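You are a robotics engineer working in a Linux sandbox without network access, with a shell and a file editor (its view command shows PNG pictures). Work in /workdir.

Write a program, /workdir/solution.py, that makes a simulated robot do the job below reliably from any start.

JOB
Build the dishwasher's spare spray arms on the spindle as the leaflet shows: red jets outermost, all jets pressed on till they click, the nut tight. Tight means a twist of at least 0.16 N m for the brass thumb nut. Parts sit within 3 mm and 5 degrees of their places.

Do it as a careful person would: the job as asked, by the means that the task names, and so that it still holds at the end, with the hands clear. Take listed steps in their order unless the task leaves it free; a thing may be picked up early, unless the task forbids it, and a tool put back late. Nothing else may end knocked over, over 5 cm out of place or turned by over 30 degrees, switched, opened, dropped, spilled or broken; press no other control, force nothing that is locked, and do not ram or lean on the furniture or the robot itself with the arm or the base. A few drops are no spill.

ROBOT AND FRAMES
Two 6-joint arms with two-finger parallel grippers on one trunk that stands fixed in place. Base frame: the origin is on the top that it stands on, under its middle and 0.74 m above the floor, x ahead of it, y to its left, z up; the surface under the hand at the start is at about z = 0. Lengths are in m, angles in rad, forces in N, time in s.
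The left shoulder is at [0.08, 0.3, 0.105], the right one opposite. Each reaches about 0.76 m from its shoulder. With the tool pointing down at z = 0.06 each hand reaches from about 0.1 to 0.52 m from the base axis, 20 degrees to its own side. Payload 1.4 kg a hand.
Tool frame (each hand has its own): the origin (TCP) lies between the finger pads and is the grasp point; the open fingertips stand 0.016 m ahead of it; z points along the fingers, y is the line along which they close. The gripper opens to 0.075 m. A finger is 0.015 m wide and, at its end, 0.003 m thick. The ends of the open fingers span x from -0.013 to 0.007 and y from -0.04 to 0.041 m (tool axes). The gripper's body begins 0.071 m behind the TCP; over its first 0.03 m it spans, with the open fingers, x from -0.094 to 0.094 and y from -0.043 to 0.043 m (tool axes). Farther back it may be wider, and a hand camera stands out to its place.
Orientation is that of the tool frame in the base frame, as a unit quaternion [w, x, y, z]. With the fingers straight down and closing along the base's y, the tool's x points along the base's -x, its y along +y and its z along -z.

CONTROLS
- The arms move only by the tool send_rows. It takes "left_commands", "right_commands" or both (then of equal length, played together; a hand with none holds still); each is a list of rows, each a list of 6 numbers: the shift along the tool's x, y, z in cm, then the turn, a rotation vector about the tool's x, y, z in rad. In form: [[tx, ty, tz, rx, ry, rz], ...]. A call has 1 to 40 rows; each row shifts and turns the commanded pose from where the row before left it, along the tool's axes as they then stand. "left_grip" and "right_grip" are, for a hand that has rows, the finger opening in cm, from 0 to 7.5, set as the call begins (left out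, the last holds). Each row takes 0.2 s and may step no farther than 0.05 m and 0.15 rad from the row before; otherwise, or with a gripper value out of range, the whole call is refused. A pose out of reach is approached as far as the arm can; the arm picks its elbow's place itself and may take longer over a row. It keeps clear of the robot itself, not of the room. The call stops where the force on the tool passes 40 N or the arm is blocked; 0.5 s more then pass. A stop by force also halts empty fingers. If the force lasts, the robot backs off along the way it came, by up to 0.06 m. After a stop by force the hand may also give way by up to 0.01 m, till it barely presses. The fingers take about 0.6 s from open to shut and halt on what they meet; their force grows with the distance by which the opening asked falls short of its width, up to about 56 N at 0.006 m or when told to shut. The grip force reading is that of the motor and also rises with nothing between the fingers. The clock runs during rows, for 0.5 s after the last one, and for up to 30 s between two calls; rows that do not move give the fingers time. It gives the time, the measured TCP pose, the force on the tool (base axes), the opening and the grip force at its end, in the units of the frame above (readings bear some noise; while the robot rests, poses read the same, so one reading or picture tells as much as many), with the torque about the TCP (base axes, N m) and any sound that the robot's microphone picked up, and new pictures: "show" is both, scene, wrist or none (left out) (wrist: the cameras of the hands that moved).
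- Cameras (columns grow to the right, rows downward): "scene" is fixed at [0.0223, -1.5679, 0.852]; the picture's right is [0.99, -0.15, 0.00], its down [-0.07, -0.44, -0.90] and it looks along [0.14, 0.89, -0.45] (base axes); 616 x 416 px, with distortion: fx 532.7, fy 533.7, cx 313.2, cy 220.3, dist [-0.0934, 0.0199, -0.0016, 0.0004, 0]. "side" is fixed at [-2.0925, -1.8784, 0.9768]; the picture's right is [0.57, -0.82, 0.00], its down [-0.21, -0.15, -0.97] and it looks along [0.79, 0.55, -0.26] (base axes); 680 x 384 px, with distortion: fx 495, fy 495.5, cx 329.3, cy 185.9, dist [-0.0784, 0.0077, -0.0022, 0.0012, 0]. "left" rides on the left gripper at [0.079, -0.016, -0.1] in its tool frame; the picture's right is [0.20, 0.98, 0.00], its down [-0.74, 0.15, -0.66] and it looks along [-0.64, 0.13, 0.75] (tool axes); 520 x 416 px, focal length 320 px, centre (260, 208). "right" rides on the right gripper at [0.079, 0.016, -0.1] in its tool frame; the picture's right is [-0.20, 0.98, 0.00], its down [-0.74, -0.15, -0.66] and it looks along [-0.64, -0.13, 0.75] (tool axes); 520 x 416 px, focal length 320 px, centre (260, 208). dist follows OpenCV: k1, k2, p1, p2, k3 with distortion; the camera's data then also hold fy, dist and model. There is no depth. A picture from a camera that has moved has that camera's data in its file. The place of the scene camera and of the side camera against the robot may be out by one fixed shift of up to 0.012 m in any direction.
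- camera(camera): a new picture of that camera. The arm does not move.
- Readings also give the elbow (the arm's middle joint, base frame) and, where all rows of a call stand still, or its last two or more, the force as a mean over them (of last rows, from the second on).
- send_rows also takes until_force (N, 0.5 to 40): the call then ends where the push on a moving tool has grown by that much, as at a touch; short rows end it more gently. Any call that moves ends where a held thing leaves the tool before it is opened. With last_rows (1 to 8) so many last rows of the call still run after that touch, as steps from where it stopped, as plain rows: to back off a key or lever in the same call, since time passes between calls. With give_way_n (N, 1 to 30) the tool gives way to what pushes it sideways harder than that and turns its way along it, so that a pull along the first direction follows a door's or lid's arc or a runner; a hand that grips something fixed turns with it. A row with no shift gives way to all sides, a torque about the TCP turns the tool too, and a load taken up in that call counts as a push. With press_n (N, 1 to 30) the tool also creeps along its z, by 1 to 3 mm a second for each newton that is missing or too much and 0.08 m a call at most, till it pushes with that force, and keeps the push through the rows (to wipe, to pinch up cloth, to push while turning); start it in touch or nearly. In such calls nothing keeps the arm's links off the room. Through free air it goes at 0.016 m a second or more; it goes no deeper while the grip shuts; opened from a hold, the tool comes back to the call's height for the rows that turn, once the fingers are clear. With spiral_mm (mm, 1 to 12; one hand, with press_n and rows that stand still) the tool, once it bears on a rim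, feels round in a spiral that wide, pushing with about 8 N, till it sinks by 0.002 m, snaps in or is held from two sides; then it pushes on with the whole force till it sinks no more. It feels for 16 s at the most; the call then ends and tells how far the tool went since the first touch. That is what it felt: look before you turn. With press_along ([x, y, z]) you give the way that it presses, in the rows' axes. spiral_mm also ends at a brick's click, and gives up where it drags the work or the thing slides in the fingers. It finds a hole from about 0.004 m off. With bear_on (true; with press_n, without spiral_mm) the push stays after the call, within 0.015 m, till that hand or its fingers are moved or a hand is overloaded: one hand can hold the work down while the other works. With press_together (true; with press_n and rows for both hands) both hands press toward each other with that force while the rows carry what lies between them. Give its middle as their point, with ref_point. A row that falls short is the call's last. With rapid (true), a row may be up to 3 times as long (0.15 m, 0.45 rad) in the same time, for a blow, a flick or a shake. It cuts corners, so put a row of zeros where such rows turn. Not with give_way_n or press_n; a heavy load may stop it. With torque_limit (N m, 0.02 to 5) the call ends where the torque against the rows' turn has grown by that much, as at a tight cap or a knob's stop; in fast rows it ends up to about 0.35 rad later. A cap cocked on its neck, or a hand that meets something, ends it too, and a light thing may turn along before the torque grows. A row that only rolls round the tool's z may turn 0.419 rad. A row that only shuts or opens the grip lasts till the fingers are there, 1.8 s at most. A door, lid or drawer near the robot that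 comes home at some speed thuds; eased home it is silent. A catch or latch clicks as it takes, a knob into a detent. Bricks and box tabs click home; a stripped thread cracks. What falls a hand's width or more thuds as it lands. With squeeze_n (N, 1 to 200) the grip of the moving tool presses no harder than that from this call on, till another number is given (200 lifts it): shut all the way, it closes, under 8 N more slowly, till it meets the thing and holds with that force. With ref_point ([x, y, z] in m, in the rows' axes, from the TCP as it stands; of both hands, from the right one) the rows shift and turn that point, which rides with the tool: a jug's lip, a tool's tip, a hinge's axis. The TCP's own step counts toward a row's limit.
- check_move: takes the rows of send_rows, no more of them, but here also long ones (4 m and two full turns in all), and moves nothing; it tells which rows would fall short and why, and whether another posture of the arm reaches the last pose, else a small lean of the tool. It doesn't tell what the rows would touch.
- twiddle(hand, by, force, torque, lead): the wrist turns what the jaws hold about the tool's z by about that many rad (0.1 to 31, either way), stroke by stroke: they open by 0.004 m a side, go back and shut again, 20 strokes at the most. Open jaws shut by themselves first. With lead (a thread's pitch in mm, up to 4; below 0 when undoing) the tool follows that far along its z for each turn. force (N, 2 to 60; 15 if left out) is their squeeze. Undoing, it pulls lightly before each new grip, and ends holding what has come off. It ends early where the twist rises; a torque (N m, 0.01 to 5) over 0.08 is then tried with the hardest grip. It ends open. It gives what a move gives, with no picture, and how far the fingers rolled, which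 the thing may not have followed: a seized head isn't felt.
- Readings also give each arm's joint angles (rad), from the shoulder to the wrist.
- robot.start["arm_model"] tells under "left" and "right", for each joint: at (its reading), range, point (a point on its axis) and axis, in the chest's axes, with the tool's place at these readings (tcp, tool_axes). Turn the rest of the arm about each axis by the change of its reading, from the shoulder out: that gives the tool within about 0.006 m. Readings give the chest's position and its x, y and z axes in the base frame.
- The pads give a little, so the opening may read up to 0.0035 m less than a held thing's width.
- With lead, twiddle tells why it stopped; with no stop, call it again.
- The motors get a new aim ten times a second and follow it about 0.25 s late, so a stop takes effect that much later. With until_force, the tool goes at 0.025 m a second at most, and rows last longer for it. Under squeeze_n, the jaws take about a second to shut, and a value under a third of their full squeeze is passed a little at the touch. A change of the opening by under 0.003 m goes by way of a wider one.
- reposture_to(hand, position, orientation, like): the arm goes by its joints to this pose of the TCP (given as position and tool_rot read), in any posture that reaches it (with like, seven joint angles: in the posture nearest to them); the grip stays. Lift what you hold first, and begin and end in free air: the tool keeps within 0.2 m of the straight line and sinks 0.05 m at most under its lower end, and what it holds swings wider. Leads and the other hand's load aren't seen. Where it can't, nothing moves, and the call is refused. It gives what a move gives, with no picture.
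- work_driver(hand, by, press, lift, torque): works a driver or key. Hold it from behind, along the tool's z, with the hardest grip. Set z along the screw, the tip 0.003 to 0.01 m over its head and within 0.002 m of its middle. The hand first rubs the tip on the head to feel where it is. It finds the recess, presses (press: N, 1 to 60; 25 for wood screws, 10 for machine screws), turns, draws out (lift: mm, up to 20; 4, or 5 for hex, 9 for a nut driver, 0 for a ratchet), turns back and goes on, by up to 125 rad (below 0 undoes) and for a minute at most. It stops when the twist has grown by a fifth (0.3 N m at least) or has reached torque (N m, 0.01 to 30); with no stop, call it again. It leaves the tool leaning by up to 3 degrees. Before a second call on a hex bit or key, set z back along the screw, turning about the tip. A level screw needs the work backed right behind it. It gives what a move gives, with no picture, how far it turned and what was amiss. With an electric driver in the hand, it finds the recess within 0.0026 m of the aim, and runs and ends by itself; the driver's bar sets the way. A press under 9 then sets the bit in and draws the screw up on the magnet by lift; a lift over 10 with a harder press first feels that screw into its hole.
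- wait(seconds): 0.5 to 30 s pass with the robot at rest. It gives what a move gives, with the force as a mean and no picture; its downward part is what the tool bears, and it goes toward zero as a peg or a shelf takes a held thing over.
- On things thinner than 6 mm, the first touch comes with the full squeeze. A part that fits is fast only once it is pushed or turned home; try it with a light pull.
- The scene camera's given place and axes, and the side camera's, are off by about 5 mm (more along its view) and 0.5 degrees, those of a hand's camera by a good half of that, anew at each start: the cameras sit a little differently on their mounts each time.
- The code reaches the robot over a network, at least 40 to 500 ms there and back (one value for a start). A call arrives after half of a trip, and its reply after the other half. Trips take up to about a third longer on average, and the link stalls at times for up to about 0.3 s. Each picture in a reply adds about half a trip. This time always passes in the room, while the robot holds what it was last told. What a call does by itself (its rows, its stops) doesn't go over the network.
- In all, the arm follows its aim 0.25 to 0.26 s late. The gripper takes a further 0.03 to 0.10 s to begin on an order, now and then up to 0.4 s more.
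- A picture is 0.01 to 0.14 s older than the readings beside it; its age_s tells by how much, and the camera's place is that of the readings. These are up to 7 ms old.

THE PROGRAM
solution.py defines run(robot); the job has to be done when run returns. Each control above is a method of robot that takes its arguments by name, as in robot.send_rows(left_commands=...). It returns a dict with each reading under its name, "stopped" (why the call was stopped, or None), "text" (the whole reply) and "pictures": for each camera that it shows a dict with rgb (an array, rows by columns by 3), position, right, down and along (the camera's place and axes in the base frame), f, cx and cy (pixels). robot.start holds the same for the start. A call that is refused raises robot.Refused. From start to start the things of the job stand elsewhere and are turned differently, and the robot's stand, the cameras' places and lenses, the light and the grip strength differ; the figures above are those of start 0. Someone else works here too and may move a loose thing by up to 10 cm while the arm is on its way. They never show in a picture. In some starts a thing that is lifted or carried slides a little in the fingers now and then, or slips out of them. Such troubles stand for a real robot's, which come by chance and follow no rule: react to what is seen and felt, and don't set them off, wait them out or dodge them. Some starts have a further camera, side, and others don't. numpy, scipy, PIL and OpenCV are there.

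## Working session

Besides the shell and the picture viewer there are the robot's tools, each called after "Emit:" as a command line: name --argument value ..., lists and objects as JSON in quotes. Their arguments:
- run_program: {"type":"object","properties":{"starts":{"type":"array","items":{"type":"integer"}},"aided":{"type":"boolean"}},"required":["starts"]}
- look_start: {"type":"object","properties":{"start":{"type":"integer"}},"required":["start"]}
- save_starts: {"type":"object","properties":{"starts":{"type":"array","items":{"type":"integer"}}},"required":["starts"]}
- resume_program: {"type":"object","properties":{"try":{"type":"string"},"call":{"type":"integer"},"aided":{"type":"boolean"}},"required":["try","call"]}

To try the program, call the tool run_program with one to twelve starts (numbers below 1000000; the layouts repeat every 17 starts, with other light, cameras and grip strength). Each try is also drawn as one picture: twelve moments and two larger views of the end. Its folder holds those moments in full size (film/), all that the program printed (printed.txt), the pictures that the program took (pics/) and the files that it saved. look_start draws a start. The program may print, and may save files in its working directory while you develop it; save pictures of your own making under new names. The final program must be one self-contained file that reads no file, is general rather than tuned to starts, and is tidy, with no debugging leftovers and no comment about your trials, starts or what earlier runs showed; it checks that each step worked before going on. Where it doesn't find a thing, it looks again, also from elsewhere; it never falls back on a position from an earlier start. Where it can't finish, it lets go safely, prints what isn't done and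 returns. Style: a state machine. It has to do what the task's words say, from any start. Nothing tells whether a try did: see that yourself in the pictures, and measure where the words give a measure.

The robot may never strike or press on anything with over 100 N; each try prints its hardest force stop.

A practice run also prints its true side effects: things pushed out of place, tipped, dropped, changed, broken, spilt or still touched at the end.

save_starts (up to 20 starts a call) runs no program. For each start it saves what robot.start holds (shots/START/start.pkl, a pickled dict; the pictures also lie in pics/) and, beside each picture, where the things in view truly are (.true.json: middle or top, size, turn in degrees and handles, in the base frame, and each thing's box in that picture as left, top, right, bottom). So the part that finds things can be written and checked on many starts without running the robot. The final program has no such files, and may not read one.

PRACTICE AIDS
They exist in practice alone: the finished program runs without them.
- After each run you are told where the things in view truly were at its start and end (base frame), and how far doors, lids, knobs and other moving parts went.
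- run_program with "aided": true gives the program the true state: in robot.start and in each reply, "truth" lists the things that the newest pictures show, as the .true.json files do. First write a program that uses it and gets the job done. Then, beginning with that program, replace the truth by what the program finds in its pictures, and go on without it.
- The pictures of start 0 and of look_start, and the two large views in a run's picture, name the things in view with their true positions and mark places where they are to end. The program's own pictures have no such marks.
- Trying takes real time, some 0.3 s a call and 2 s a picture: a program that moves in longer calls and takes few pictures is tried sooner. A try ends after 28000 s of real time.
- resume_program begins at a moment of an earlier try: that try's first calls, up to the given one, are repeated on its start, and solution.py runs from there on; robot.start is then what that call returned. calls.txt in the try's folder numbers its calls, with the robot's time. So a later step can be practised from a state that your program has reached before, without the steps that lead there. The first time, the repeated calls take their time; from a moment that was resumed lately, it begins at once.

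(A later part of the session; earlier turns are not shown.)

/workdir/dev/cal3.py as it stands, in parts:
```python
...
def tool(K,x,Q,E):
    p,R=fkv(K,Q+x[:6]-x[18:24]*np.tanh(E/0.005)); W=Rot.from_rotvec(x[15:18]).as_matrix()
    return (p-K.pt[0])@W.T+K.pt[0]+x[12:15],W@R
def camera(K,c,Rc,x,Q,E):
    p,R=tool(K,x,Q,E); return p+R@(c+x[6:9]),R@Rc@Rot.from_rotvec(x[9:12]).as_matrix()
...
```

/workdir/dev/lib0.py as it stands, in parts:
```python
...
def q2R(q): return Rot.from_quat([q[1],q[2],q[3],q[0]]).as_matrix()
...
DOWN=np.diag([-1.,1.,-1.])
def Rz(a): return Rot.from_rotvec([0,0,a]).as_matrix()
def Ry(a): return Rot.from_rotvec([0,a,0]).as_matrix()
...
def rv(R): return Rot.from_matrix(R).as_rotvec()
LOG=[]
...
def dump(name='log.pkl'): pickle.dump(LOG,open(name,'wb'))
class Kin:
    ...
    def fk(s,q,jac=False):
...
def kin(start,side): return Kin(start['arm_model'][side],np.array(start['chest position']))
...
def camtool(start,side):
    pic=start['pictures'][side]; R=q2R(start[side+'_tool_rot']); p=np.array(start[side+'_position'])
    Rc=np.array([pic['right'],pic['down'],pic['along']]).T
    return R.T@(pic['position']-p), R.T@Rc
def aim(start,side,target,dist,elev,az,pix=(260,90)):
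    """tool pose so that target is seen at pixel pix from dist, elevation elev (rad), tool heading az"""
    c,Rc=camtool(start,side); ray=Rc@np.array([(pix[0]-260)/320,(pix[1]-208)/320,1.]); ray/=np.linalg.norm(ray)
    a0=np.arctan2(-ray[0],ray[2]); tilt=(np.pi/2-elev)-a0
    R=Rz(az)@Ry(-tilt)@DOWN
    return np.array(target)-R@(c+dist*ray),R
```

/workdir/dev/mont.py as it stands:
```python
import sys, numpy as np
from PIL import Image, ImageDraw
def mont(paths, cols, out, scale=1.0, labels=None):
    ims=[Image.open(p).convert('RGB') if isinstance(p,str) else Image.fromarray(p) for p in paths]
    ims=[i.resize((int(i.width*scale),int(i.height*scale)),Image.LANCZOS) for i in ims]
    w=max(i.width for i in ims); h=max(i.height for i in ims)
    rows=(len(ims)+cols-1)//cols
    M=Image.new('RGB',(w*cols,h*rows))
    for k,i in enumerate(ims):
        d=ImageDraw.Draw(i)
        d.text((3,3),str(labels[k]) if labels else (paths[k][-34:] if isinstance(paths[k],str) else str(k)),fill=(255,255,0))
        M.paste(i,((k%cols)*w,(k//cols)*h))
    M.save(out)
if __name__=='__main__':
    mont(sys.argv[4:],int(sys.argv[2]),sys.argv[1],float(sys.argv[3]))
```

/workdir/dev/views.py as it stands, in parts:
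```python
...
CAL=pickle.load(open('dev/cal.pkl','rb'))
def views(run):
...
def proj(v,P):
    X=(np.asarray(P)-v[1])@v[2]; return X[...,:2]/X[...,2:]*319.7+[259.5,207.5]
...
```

View /workdir/pics/m1.png

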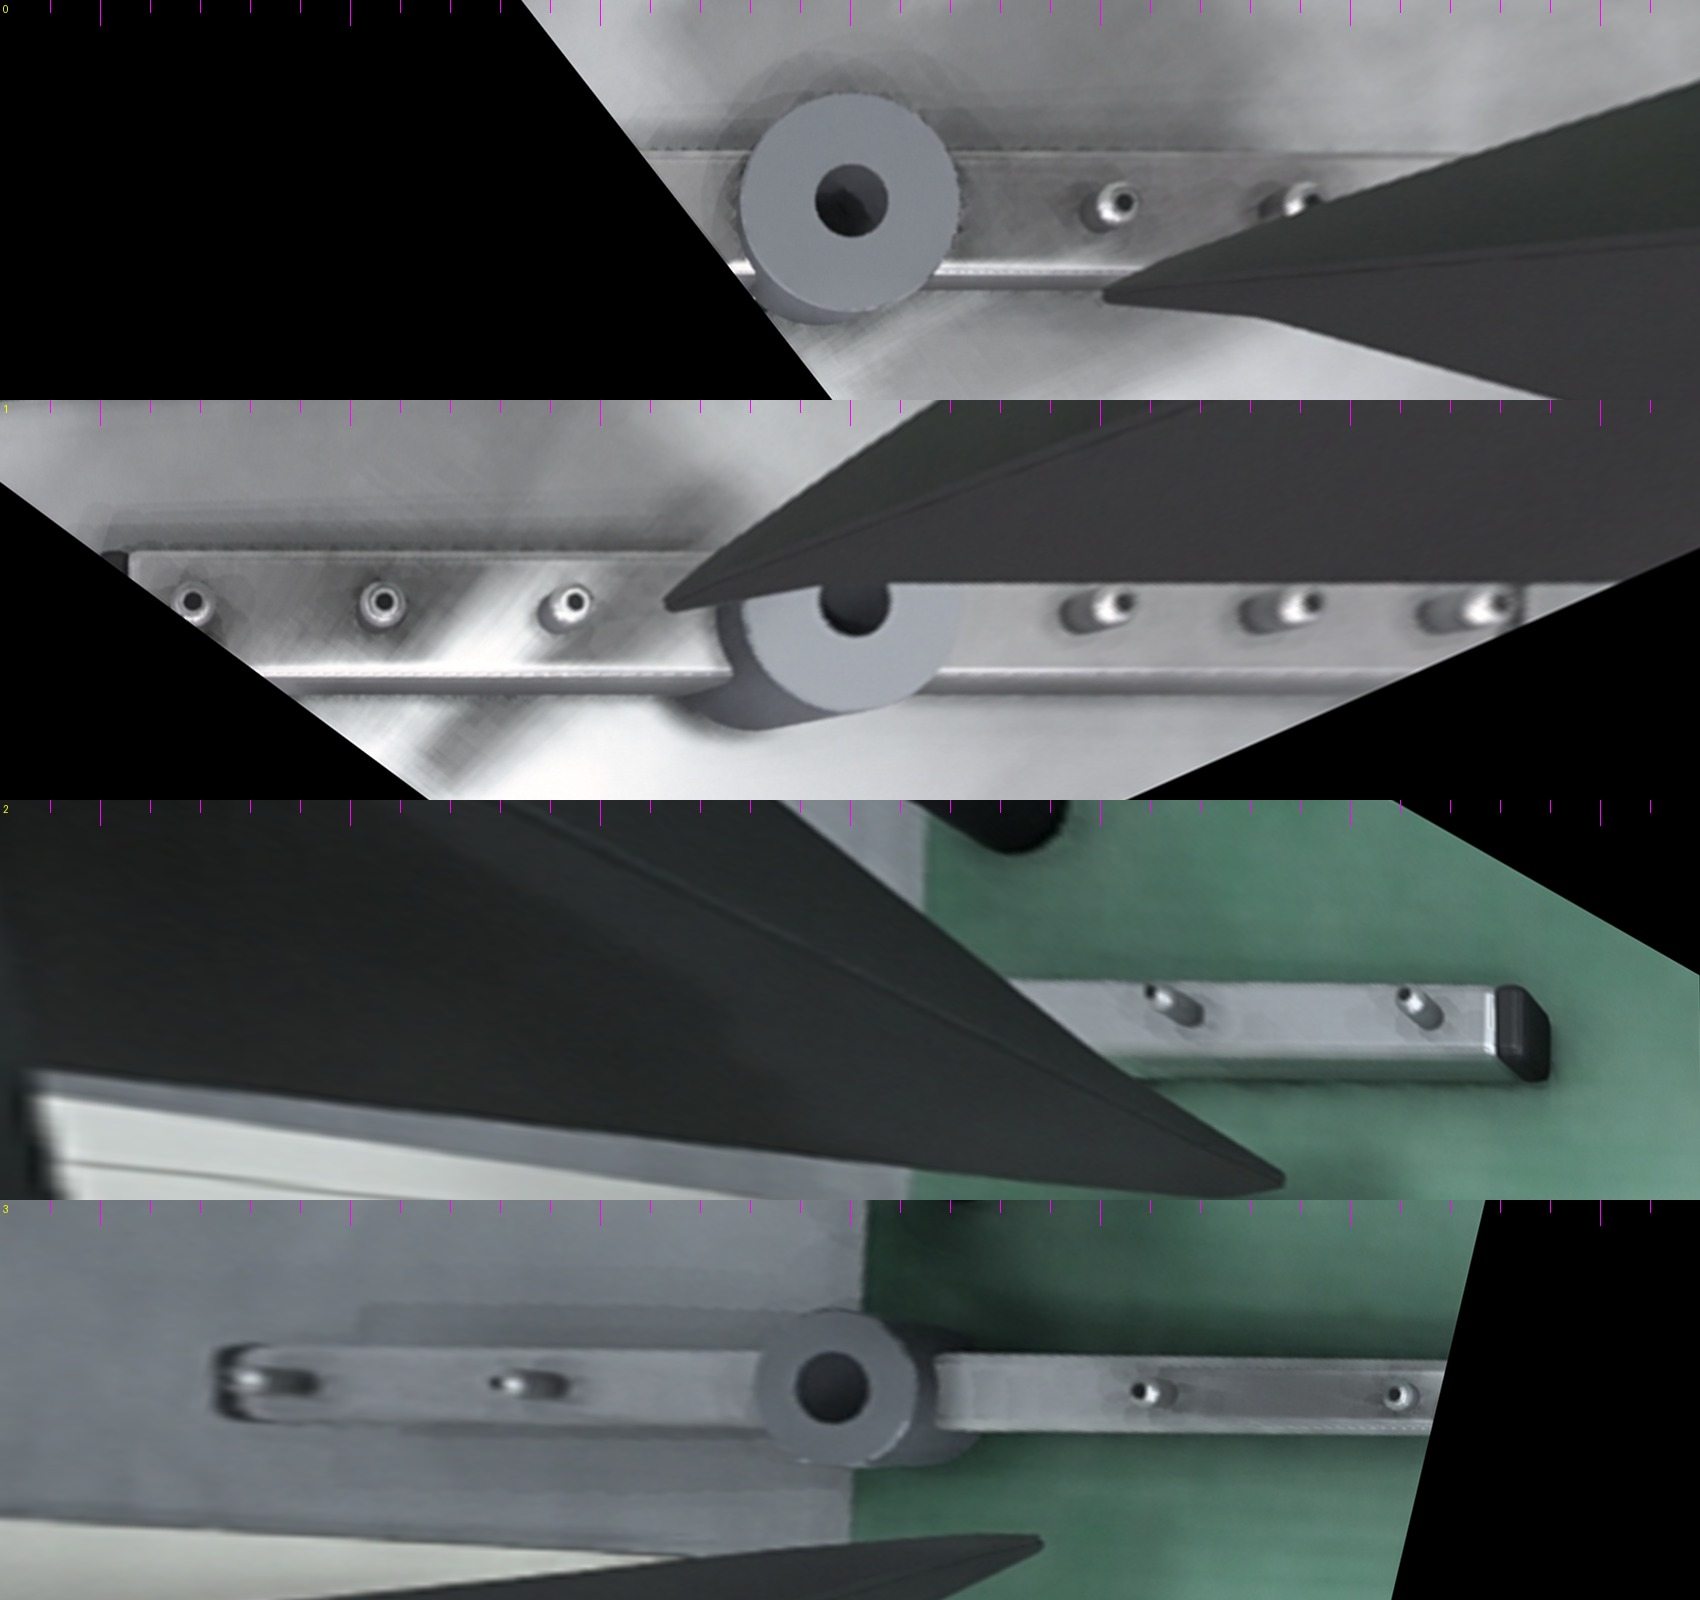

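```bash
cd /workdir
python3 - <<'E'
import pickle,numpy as np
C=pickle.load(open('/workdir/dev/cal.pkl','rb'))
s=open('/workdir/dev/lib0.py').read()
s+="\nCAL={"+",".join(f"{k!r}:np.array({np.round(v,6).tolist()})" for k,v in C.items())+"}\n"
s+='''
np.set_printoptions(precision=4,suppress=True,linewidth=220)
B=np.array([6,18,10,16,11,11])*1e-3
DITH=[2.2,-2.2,2.2,-1.9,1.6,-1.4,1.2,-1,.8,-.6,.4,0,0]
def ori(h,t): return Rz(h)@Ry(-t)@DOWN
class Arm:
    def __init__(s,robot,side,no,st=None):
        s.r=robot; s.side=side; st=st or robot.start; s.K=kin(st,side); s.x=CAL[no,side]; s.W=Rot.from_rotvec(s.x[15:18]).as_matrix()
        s.qc=None; s.upd(robot.start); s.sync(); s.sh=s.K.pt[0]
    def sync(s): s.cp=s.rp.copy(); s.cR=s.rR.copy(); s.qc=s.q.copy()
    def upd(s,d):
        k=s.side+'_'; s.d=d; s.rp=np.array(d[k+'position']); s.rR=q2R(d[k+'tool_rot'])
        s.q=s.K.ik(s.rp,s.rR,np.array(d[k+'joint angles'])[s.K.idx])[0]; s.F=np.array(d[k+'contact_force']); s.T=np.array(d[k+'wrist_torque']); s.w=d[k+'width']
        s.p,s.R=s.true(s.q-(0 if s.qc is None else s.x[18:]*np.tanh((s.qc-s.q)/0.005)))
    def true(s,q):
        p,R=s.K.fk(q+s.x[:6]); return s.W@(p-s.K.pt[0])+s.K.pt[0]+s.x[12:15],s.W@R
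    def ik(s,p,R,q=None):
        q=s.qc if q is None else q
        q,m=s.K.ik(s.W.T@(np.array(p)-s.x[12:15]-s.K.pt[0])+s.K.pt[0],s.W.T@R,q+s.x[:6]); q=q-s.x[:6]
        return q,(min(np.minimum(q-s.K.lim[:,0],s.K.lim[:,1]-q)) if m!=-1 else -1)
    def az(s,p): return np.arctan2(p[1]-s.sh[1],p[0]-s.sh[0])
    def send(s,Q,grip=None,tag='',**kw):
        Q=list(Q)
        while Q:
            rows=[]; cp,cR=s.cp,s.cR
            for q in Q[:40]:
                q=np.clip(q,s.K.lim[:,0]+.003,s.K.lim[:,1]-.003); p,R=s.K.fk(q); rows.append([float(v) for v in np.r_[100*cR.T@(p-cp),rv(cR.T@R)]]); cp,cR=p,R
            a={s.side+'_commands':rows}; Q=Q[40:]
            if grip is not None: a[s.side+'_grip']=float(grip)
            d=s.r.send_rows(**a,**kw); s.cp,s.cR,s.qc=cp,cR,q; s.upd(d)
            odd=d['stopped'] or 'commanded pose is now' in d['text'] or any('reach' in k for k in d)
            if odd: s.sync(); Q=[]
        s.note(tag,d); return d
    def note(s,tag,d):
        keep=[k for k in d if not any(k.endswith(e) for e in ('position','tool_rot','contact_force','wrist_torque','_width','gripper_force','angles','elbow','clock','text','pictures','axes','stopped','taken','truth'))]
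        if tag:
            print(f"{tag} {s.side[0]} t={d['clock']} p {1000*s.p} lag {np.round(1000*(s.qc-s.q))} F {s.F} T {s.T} w {s.w} stop {d['stopped']}",{k:d[k] for k in keep} or '')
        LOG.append((tag,s.side,s.cp,s.cR,d))
    def line(s,p,R=None,step=0.03,astep=0.12):
        p0,R0=s.true(s.qc); R=R0 if R is None else R; w=rv(R@R0.T); p=np.array(p,float)
        n=int(max(1,np.ceil(np.linalg.norm(p-p0)/step),np.ceil(np.linalg.norm(w)/astep))); Q=[]; q=s.qc
        for i in range(1,n+1):
            q,m=s.ik(p0+(p-p0)*i/n,Rot.from_rotvec(w*i/n).as_matrix()@R0,q); Q.append(q)
            if m<0.01: print('margin',m,p0+(p-p0)*i/n)
        return Q
    def go(s,p,R=None,dith=False,step=0.03,**kw):
        Q=s.line(p,R,step)
        if dith: Q+=[Q[-1]+a*B for a in DITH]
        return s.send(Q,**kw)
    def slide(s,p,R=None,step=0.002,amp=1.0,**kw):
        Q=s.line(p,R,step); Q=[q+amp*B*(-1)**i for i,q in enumerate(Q)]+[Q[-1]+a*B*(-1)**len(Q) for a in (.9*amp,-.8*amp,.5*amp,0)]
        return s.send(Q,**kw)
    def grip(s,g,n=4,**kw): return s.send([s.qc]*n,grip=g,**kw)
    def cam(s,tag=''):
        d=s.r.camera(camera=s.side); LOG.append((tag,s.side,s.cp,s.cR,d)); return d
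    def look(s,target,dist,elev,az,pix=(260,90)):
        p,R=aim(s.r.start,s.side,target,dist,elev,az,pix); return s.go(p,R)
'''
open('/workdir/dev/lib1.py','w').write(s)
E
cat dev/lib1.py > solution.py; cat >> solution.py <<'E'
def run(robot):
    L=Arm(robot,'left',9); R=Arm(robot,'right',9)
    try:
        for g in (7.5,6,4.4,3.2,1.8,0):
            R.grip(g,tag='own'); R.cam('own'); L.grip(g,tag='own'); L.cam('own')
        P=np.array([0.25,-0.08,0.05])
        R.go([0.3,-0.25,0.13],ori(0.2,0.1)); R.go(P+[0,0,0.05],ori(0.8,0)); 
        L.go([0.25,0.25,0.13],ori(-0.5,0.1),grip=7.5)
        p,Rr=aim(robot.start,'left',P+[0,0,0.01],0.26,0.3,-1.3,(260,100)); print(p); L.go(p,Rr,tag='L')
        for h in (0.27,1.0,1.84):
            for g in (0,4.4):
                R.go(P,ori(h,0),grip=g,tag='side'); R.grip(g,tag='side'); L.cam('side')
        # descents in free air
        P=np.array([0.25,-0.3,0.1])
        for pos,h,t in (([0.33,-0.2,0.09],0.4,0.1),([0.45,-0.2,0.09],0.3,0.3)):
          for amp in (0,0.8,1.0,1.3):
            P=np.array(pos); R.go(P,ori(h,t),dith=True,tag='top')
            for k in range(3):
                P=P-[0,0,0.01]; R.slide(P,amp=amp); print(amp,1000*(R.p-P),np.degrees(rv(R.R@ori(h,t).T)))
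    finally: dump()
E
```

```text
(no output)
```

Emit:
run_program --starts '[9]'

```text
start 9: the program crashed; ended at 53 s after 47 calls; force stops 0; side effects: none; picture: runs/011_start9/film.png
truly, at the start (base frame, m): slide ring middle [0.454, 0.255, 0.008], turned 77.0 degrees; wide wash arm middle [0.14, 0.075, 0.013], turned -96.0 degrees; spacer bush middle [0.503, -0.366, 0.011], turned 35.0 degrees; thin rinse arm middle [0.508, -0.31, 0.013], turned -177.0 degrees; brass thumb nut middle [0.297, -0.047, 0.011], turned -104.0 degrees; wash jet middle [0.317, 0.088, 0.011], turned -45.0 degrees; wash jet middle [0.505, 0.083, 0.011], turned 117.0 degrees; wash jet middle [0.527, 0.22, 0.01], turned 12.0 degrees; wash jet middle [0.507, -0.084, 0.011], turned -112.0 degrees; drive jet middle [0.382, 0.014, 0.011], turned 24.0 degrees; drive jet middle [0.5, -0.126, 0.011], turned 40.0 degrees; rinse jet middle [0.367, -0.237, 0.011], turned 134.0 degrees; rinse jet middle [0.34, -0.171, 0.011], turned -174.0 degrees; rinse jet middle [0.231, -0.303, 0.011], turned 158.0 degrees; rinse jet middle [0.169, -0.264, 0.008], turned -123.0 degrees; push pin middle [0.409, 0.385, 0.024], turned -90.0 degrees
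truly, at the end (base frame, m): slide ring middle [0.454, 0.255, 0.008], turned 77.0 degrees; wide wash arm middle [0.14, 0.075, 0.013], turned -96.0 degrees; spacer bush middle [0.503, -0.366, 0.011], turned 35.0 degrees; thin rinse arm middle [0.508, -0.31, 0.013], turned -177.0 degrees; brass thumb nut middle [0.297, -0.047, 0.011], turned -104.0 degrees; wash jet middle [0.317, 0.088, 0.011], turned -45.0 degrees; wash jet middle [0.505, 0.083, 0.011], turned 117.0 degrees; wash jet middle [0.527, 0.22, 0.01], turned 12.0 degrees; wash jet middle [0.507, -0.084, 0.011], turned -112.0 degrees; drive jet middle [0.382, 0.014, 0.011], turned 24.0 degrees; drive jet middle [0.5, -0.126, 0.011], turned 40.0 degrees; rinse jet middle [0.367, -0.237, 0.011], turned 134.0 degrees; rinse jet middle [0.34, -0.171, 0.011], turned -174.0 degrees; rinse jet middle [0.231, -0.303, 0.011], turned 158.0 degrees; rinse jet middle [0.169, -0.264, 0.008], turned -123.0 degrees; push pin middle [0.259, 0.385, 0.024], turned -90.0 degrees
385] lag [  4.  14. -14.  -2.   5. -10.] F [-1.7 -3.6 -0.7] T [ 0.03  0.07 -0.04] w 0.044 stop None {'left_mean force': [1.18, -0.3, 1.99], 'right_mean force': [-2.28, -3.29, -0.68], "right joints allow a turn about the tool's z of": [2.269, -0.524], 'head pan, tilt': [-0.023, 1.014]}
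side r t=48.3 p [251.1437 -82.595   47.1509] lag [0. 0. 0. 0. 0. 0.] F [6.2 3.  0.9] T [-0.03  0.06 -0.04] w 0.0 stop None {'right hand out of reach, approached as far as the arm can': 'row 7 (row 7: the arm would meet the other arm; short by 0.0 m and 0.105 rad)', "right joints allow a turn about the tool's z of": [2.793, 0.0], 'head pan, tilt': [-0.023, 1.014]}
side r t=49.8 p [250.7981 -82.1915  46.7836] lag [ 0.  0. -1.  1. -0.  0.] F [5.1 3.7 1.6] T [-0.04  0.04 -0.05] w 0.0 stop None {'left_mean force': [0.42, 0.39, 2.18], 'right_mean force': [4.9, 3.64, 0.47], "right joints allow a turn about the tool's z of": [2.793, 0.0], 'head pan, tilt': [-0.023, 1.014]}
side r t=51.1 p [251.0456 -82.8874  47.0554] lag [0. 0. 0. 0. 0. 0.] F [4.5 3.  0.5] T [ 0.01  0.09 -0.05] w 0.0442 stop None {'right hand out of reach, approached as far as the arm can': 'row 1 (row 1: the arm would meet the other arm; short by 0.001 m and 0.087 rad)', "right joints allow a turn about the tool's z of": [2.793, 0.0], 'head pan, tilt': [-0.023, 1.014]}
side r t=52.6 p [250.515  -82.3285  46.7896] lag [-0.  1. -1.  0.  0. -0.] F [ 4.8  3.1 -0.3] T [-0.01  0.06 -0.11] w 0.0442 stop None {'left_mean force': [0.39, 0.59, 1.88], 'right_mean force': [4.57, 2.67, 0.11], "right joints allow a turn about the tool's z of": [2.793, 0.0], 'head pan, tilt': [-0.023, 1.014]}
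Traceback (most recent call last):
  File "solution.py", line 156, in run
    P=np.array(pos); R.go(P,ori(h,t),dith=True,tag='top')
                     ~~~~^^^^^^^^^^^^^^^^^^^^^^^^^^^^^^^^
  File "solution.py", line 131, in go
    return s.send(Q,**kw)
           ~~~~~~^^^^^^^^
  File "solution.py", line 112, in send
    d=s.r.send_rows(**a,**kw); s.cp,s.cR,s.qc=cp,cR,q; s.upd(d)
Refused: row 12 steps farther than a row can; nothing moved
```

```bash
cd /workdir && cat > /tmp/c.py <<'E'
import sys; sys.path.insert(0,'dev')
from views import *
from mont import mont
V=views('runs/011_start9')
mont([v[0] for v in V if v[4]=='side']+[v[0] for v in V if v[4]=='own' and v[3]=='right'],4,'pics/m1.png')
E
OMP_NUM_THREADS=1 python3 /tmp/c.py; grep own runs/011_start9/printed.txt | cut -c1-150
```

```text
own r t=1.5 p [ 397.4352 -295.4966  124.3178] lag [-1. -0.  0.  0.  0. -1.] F [ 0.1 -0.2 -0.1] T [0.02 0.   0.01] w 0.075 stop None {'left_mean force'
own l t=3.4 p [398.5831 294.0795 115.1593] lag [-1. -0.  1. -0.  0. -1.] F [ 0.6 -0.6  0.4] T [ 0.04  0.01 -0.01] w 0.0746 stop None {'left_mean force
own r t=5.4 p [ 397.4353 -295.3327  124.3155] lag [-1. -0.  0.  0.  0. -1.] F [ 0.  -0.3  0.4] T [-0.03  0.01  0.02] w 0.0596 stop None {'left_mean fo
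own l t=7.5 p [398.5779 293.8401 115.156 ] lag [-1. -0.  1. -0.  0.  1.] F [-0.4 -0.3 -0.3] T [-0.01  0.   -0.02] w 0.0599 stop None {'left_mean force
own r t=9.6 p [ 397.4353 -295.3327  124.3155] lag [-1. -0.  0.  0.  0. -1.] F [-0.3 -0.4  0.2] T [-0.01 -0.03  0.03] w 0.0438 stop None {'left_mean fo
own l t=11.4 p [398.5764 293.6588 115.1547] lag [-2. -0.  1. -0.  0.  0.] F [ 0.2  0.4 -0.1] T [0.01 0.02 0.02] w 0.0439 stop None {'left_mean force':
own r t=13.5 p [ 397.4353 -295.3327  124.3155] lag [-1. -0.  0.  0.  0. -1.] F [0.5 1.3 0.2] T [ 0.02  0.02 -0.01] w 0.032 stop None {'left_mean force
own l t=15.6 p [398.5779 293.8401 115.156 ] lag [-1. -0.  1. -0.  0.  1.] F [-0.2 -0.4 -0.7] T [-0.04  0.    0.02] w 0.0318 stop None {'left_mean forc
own r t=17.6 p [ 397.4353 -295.1701  124.3132] lag [-1. -0.  0.  0.  0. -1.] F [1.  0.4 0.9] T [-0.01 -0.01  0.01] w 0.0181 stop None {'left_mean forc
own l t=19.7 p [398.5764 293.6588 115.1547] lag [-2. -0.  1. -0.  0.  0.] F [0.2 1.2 0. ] T [-0.02 -0.01  0.02] w 0.018 stop None {'left_mean force': 
own r t=21.7 p [ 397.4175 -295.1682  124.4227] lag [-1. -0.  0. -0.  0. -1.] F [0.6 0.  0.2] T [ 0.   -0.01  0.02] w 0.0 stop None {'left_mean force':
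own l t=23.8 p [398.5764 293.6588 115.1547] lag [-2. -0.  1. -0.  0.  0.] F [0.  0.  0.1] T [ 0.03 -0.05  0.  ] w 0.0003 stop None {'left_mean force':
```

View /workdir/pics/m1.png

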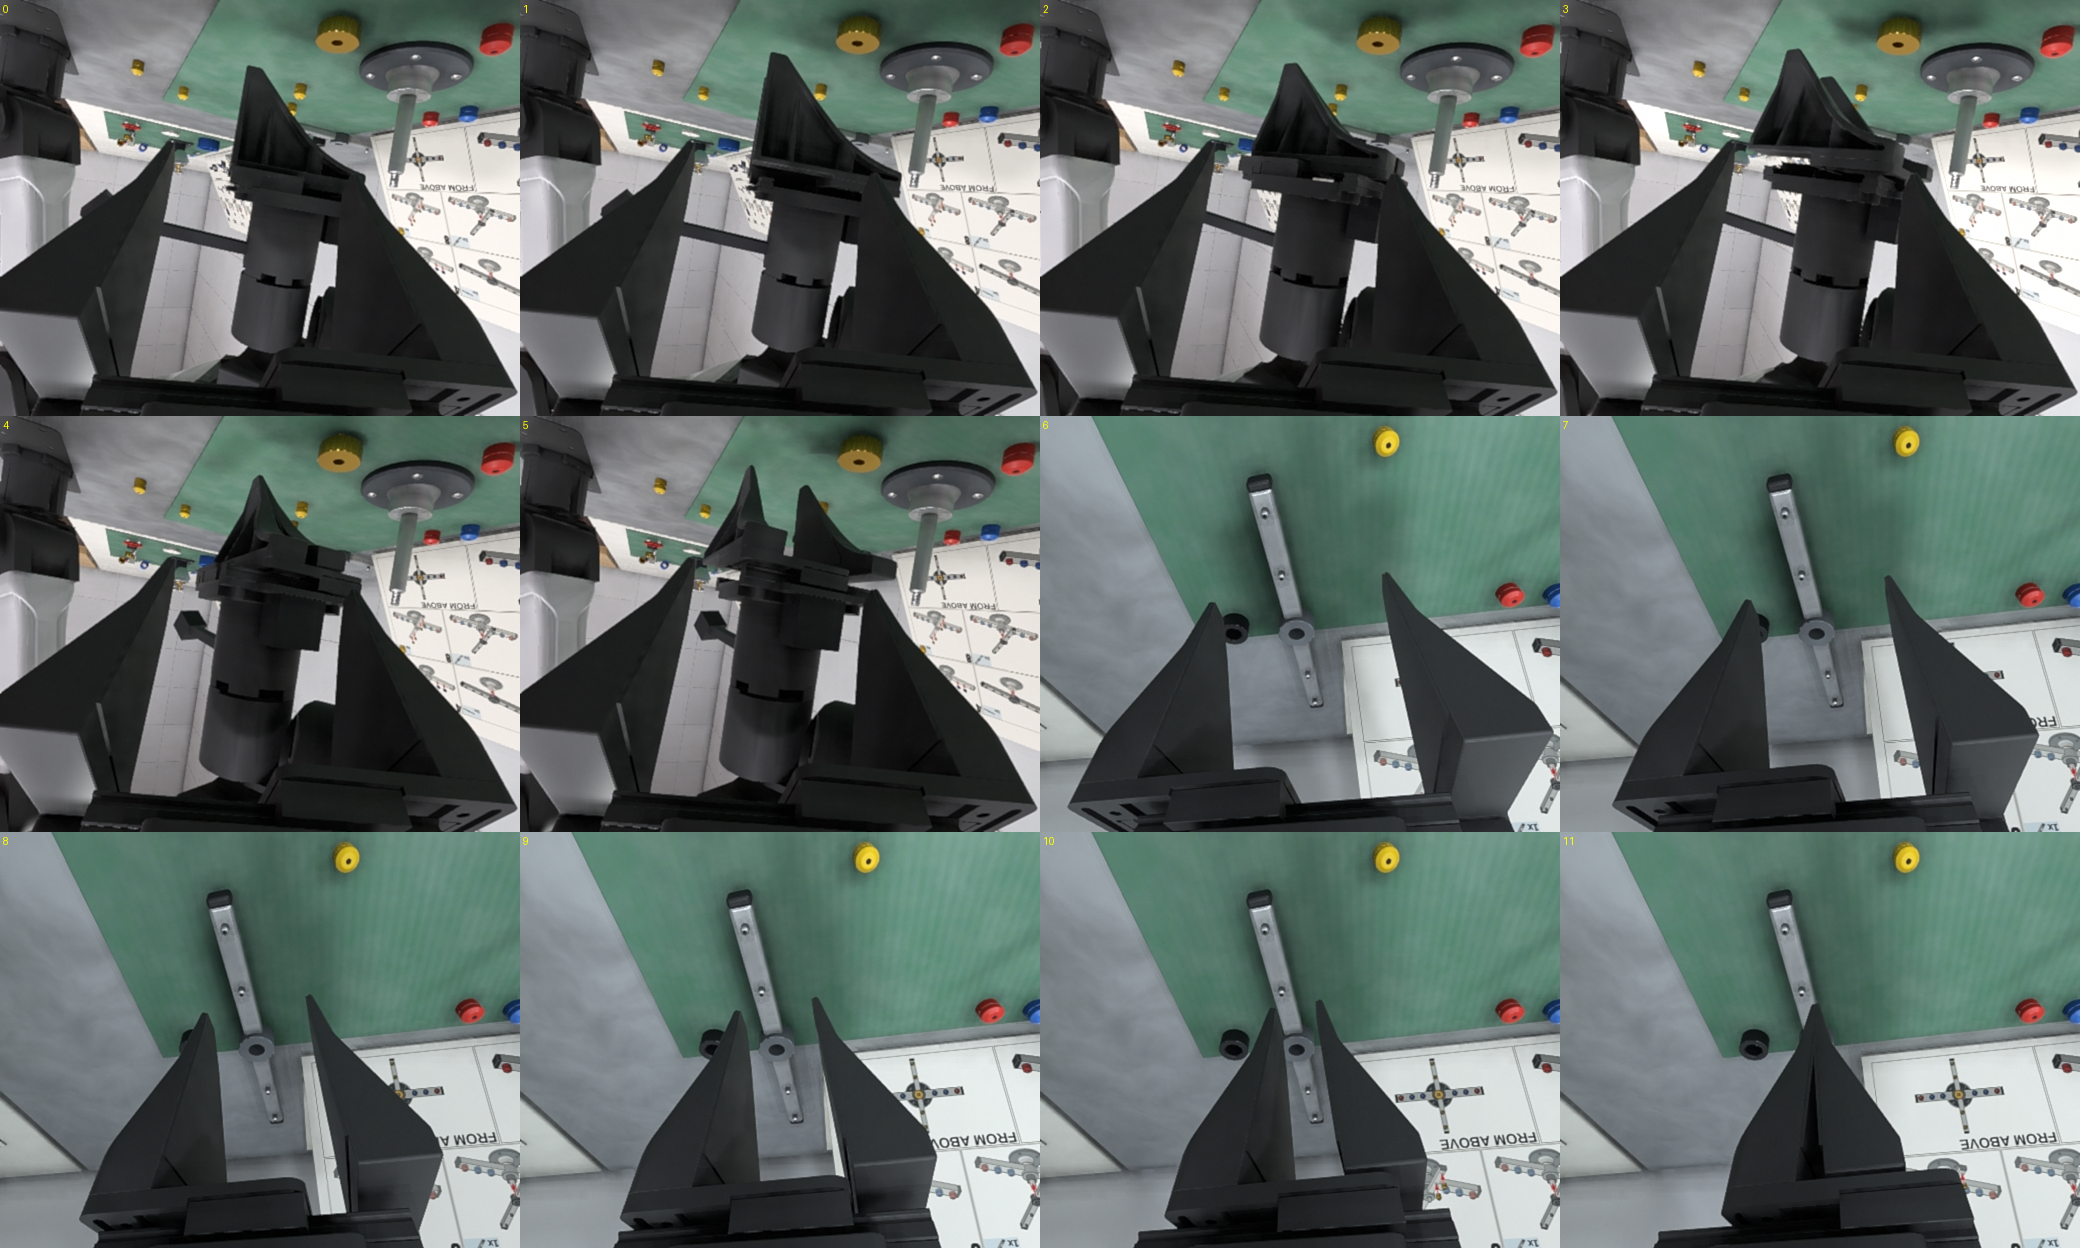

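```bash
cd /workdir && cat > /tmp/c.py <<'E'
import sys; sys.path.insert(0,'dev')
from views import *
from mont import mont
np.set_printoptions(precision=4)
run='runs/011_start9'; V=[v for v in views(run) if v[4]=='side']
st=pickle.load(open('shots/9/start.pkl','rb')); L=pickle.load(open(run+'/log.pkl','rb')); K=kin(st,'right'); T=[]
for i,l in enumerate(L):
    if l[0]=='side' and l[1]=='left':
        r=L[i-1][4]; q0=np.array(r['right_joint angles'])[K.idx]; q,_=K.ik(np.array(r['right_position']),q2R(r['right_tool_rot']),q0); qc,_=K.ik(L[i-1][2],L[i-1][3],q0)
        p,R=tool(K,CAL[9,'right'],q[None],(qc-q)[None]); T.append((p[0],R[0])); print(R[0].T@(V[len(T)-1][1]-p[0]))
def rect(k,ax,off):
    res=0.00025; a=np.arange(-0.11,0.11,res); z=np.arange(-0.16,0.03,res); A,Z=np.meshgrid(a,z)
    P=np.stack([A,0*A+off,Z] if ax=='x' else [0*A+off,A,Z],-1)@T[k][1].T+T[k][0]; im=cv2.remap(V[k][0],proj(V[k],P).astype(np.float32),None,cv2.INTER_CUBIC)
    im=(255*(im/255.)**0.55).astype(np.uint8)
    for x in range(-100,101,10):
        for zz in range(-150,21,10): cv2.circle(im,(int((x/1000+.11)/res),int((zz/1000+.16)/res)),3 if x%50==0 and zz%50==0 else 1,(255,0,255) if x or zz else (0,255,0),-1)
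    return im
mont([rect(0,'x',0.003),rect(1,'x',0.025),rect(4,'y',0),rect(5,'y',0)],2,'pics/m1.png')
E
OMP_NUM_THREADS=1 python3 /tmp/c.py
```

```text
[ 0.0142  0.2526 -0.0843]
[ 0.0148  0.2526 -0.0845]
[-0.1547  0.2065 -0.0906]
[-0.155   0.2061 -0.0906]
[-0.2395  0.0922 -0.0977]
[-0.2399  0.0912 -0.0977]
```

View /workdir/pics/m1.png

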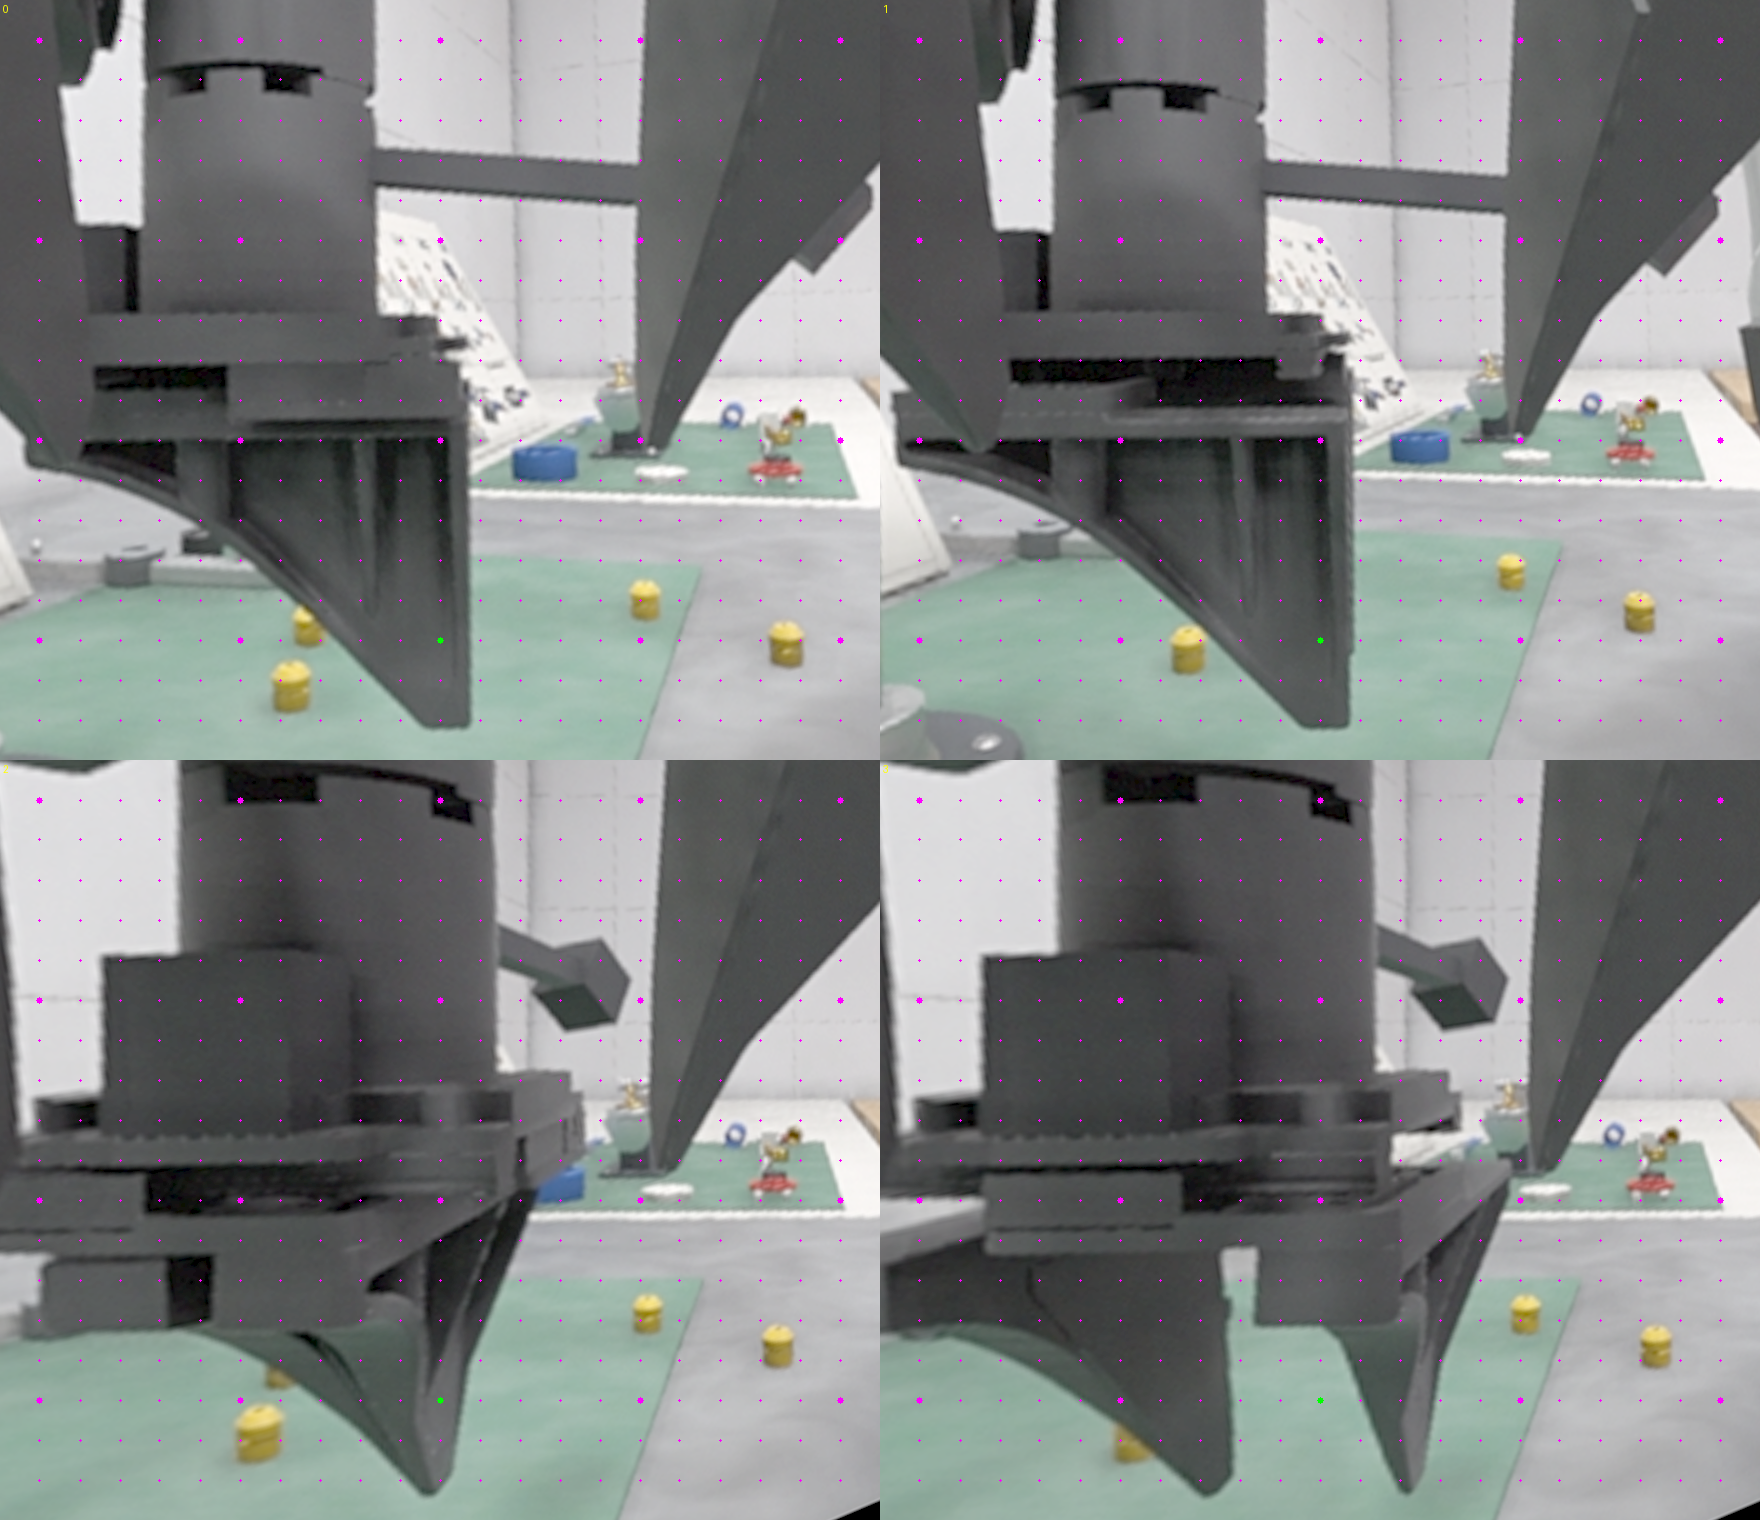

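```bash
cd /workdir && cat > /tmp/c.py <<'E'
import sys; sys.path.insert(0,'dev')
from views import *
from mont import mont
np.set_printoptions(precision=4)
run='runs/011_start9'; V=[v for v in views(run) if v[4]=='own']
st=pickle.load(open('shots/9/start.pkl','rb'))
K=kin(st,'right'); print('joint points in tool frame\n',(K.pt-K.p0)@K.R0,'\n',K.ax@K.R0, K.lim)
def rect(v,fit):
    c,Rc=camtool(st,v[3]); x=CAL[9,v[3]]*fit; vv=(v[0],c+x[6:9],Rc@Rot.from_rotvec(x[9:12]).as_matrix()); print(v[3],vv[1])
    res=0.0002; a=np.arange(-0.07,0.07,res); z=np.arange(-0.07,0.03,res); A,Z=np.meshgrid(a,z)
    P=np.stack([0*A+0.007,A,Z],-1); im=cv2.remap(v[0],proj(vv,P).astype(np.float32),None,cv2.INTER_CUBIC)
    im=(255*(im/255.)**0.55).astype(np.uint8)
    for x in range(-60,61,10):
        for zz in range(-60,21,10): cv2.circle(im,(int((x/1000+.07)/res),int((zz/1000+.07)/res)),3 if x%50==0 and zz%50==0 else 1,(255,0,255) if x or zz else (0,255,0),-1)
    return im
mont([rect(V[0],1),rect(V[1],1),rect(V[0],0),rect(V[1],0),rect(V[10],1),rect(V[11],1)],2,'pics/m1.png')
E
OMP_NUM_THREADS=1 python3 /tmp/c.py
```

```text
joint points in tool frame
 [[ 0.3373 -0.0074  0.0642]
 [ 0.318  -0.0067  0.023 ]
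 [ 0.2072 -0.0031 -0.2166]
 [-0.0439  0.0007 -0.2404]
 [-0.0834  0.0005 -0.1664]
 [-0.0439  0.     -0.1311]] 
 [[ 0.015   0.0087 -0.9998]
 [ 0.0141  0.9999  0.0089]
 [ 0.0141  0.9999  0.0089]
 [ 0.0141  0.9999  0.0089]
 [ 0.9999 -0.0141  0.    ]
 [ 0.      0.      1.    ]] [[-2.5831  3.0194]
 [-1.5359  2.0595]
 [ 0.0349  3.0543]
 [-1.5359  1.5359]
 [ 0.0349  3.1067]
 [-2.0595  2.0595]]
right [ 0.0837  0.0187 -0.1033]
left [ 0.0769 -0.0173 -0.1023]
right [ 0.0788  0.0185 -0.1004]
left [ 0.0778 -0.0173 -0.1001]
right [ 0.0837  0.0187 -0.1033]
left [ 0.0769 -0.0173 -0.1023]
```

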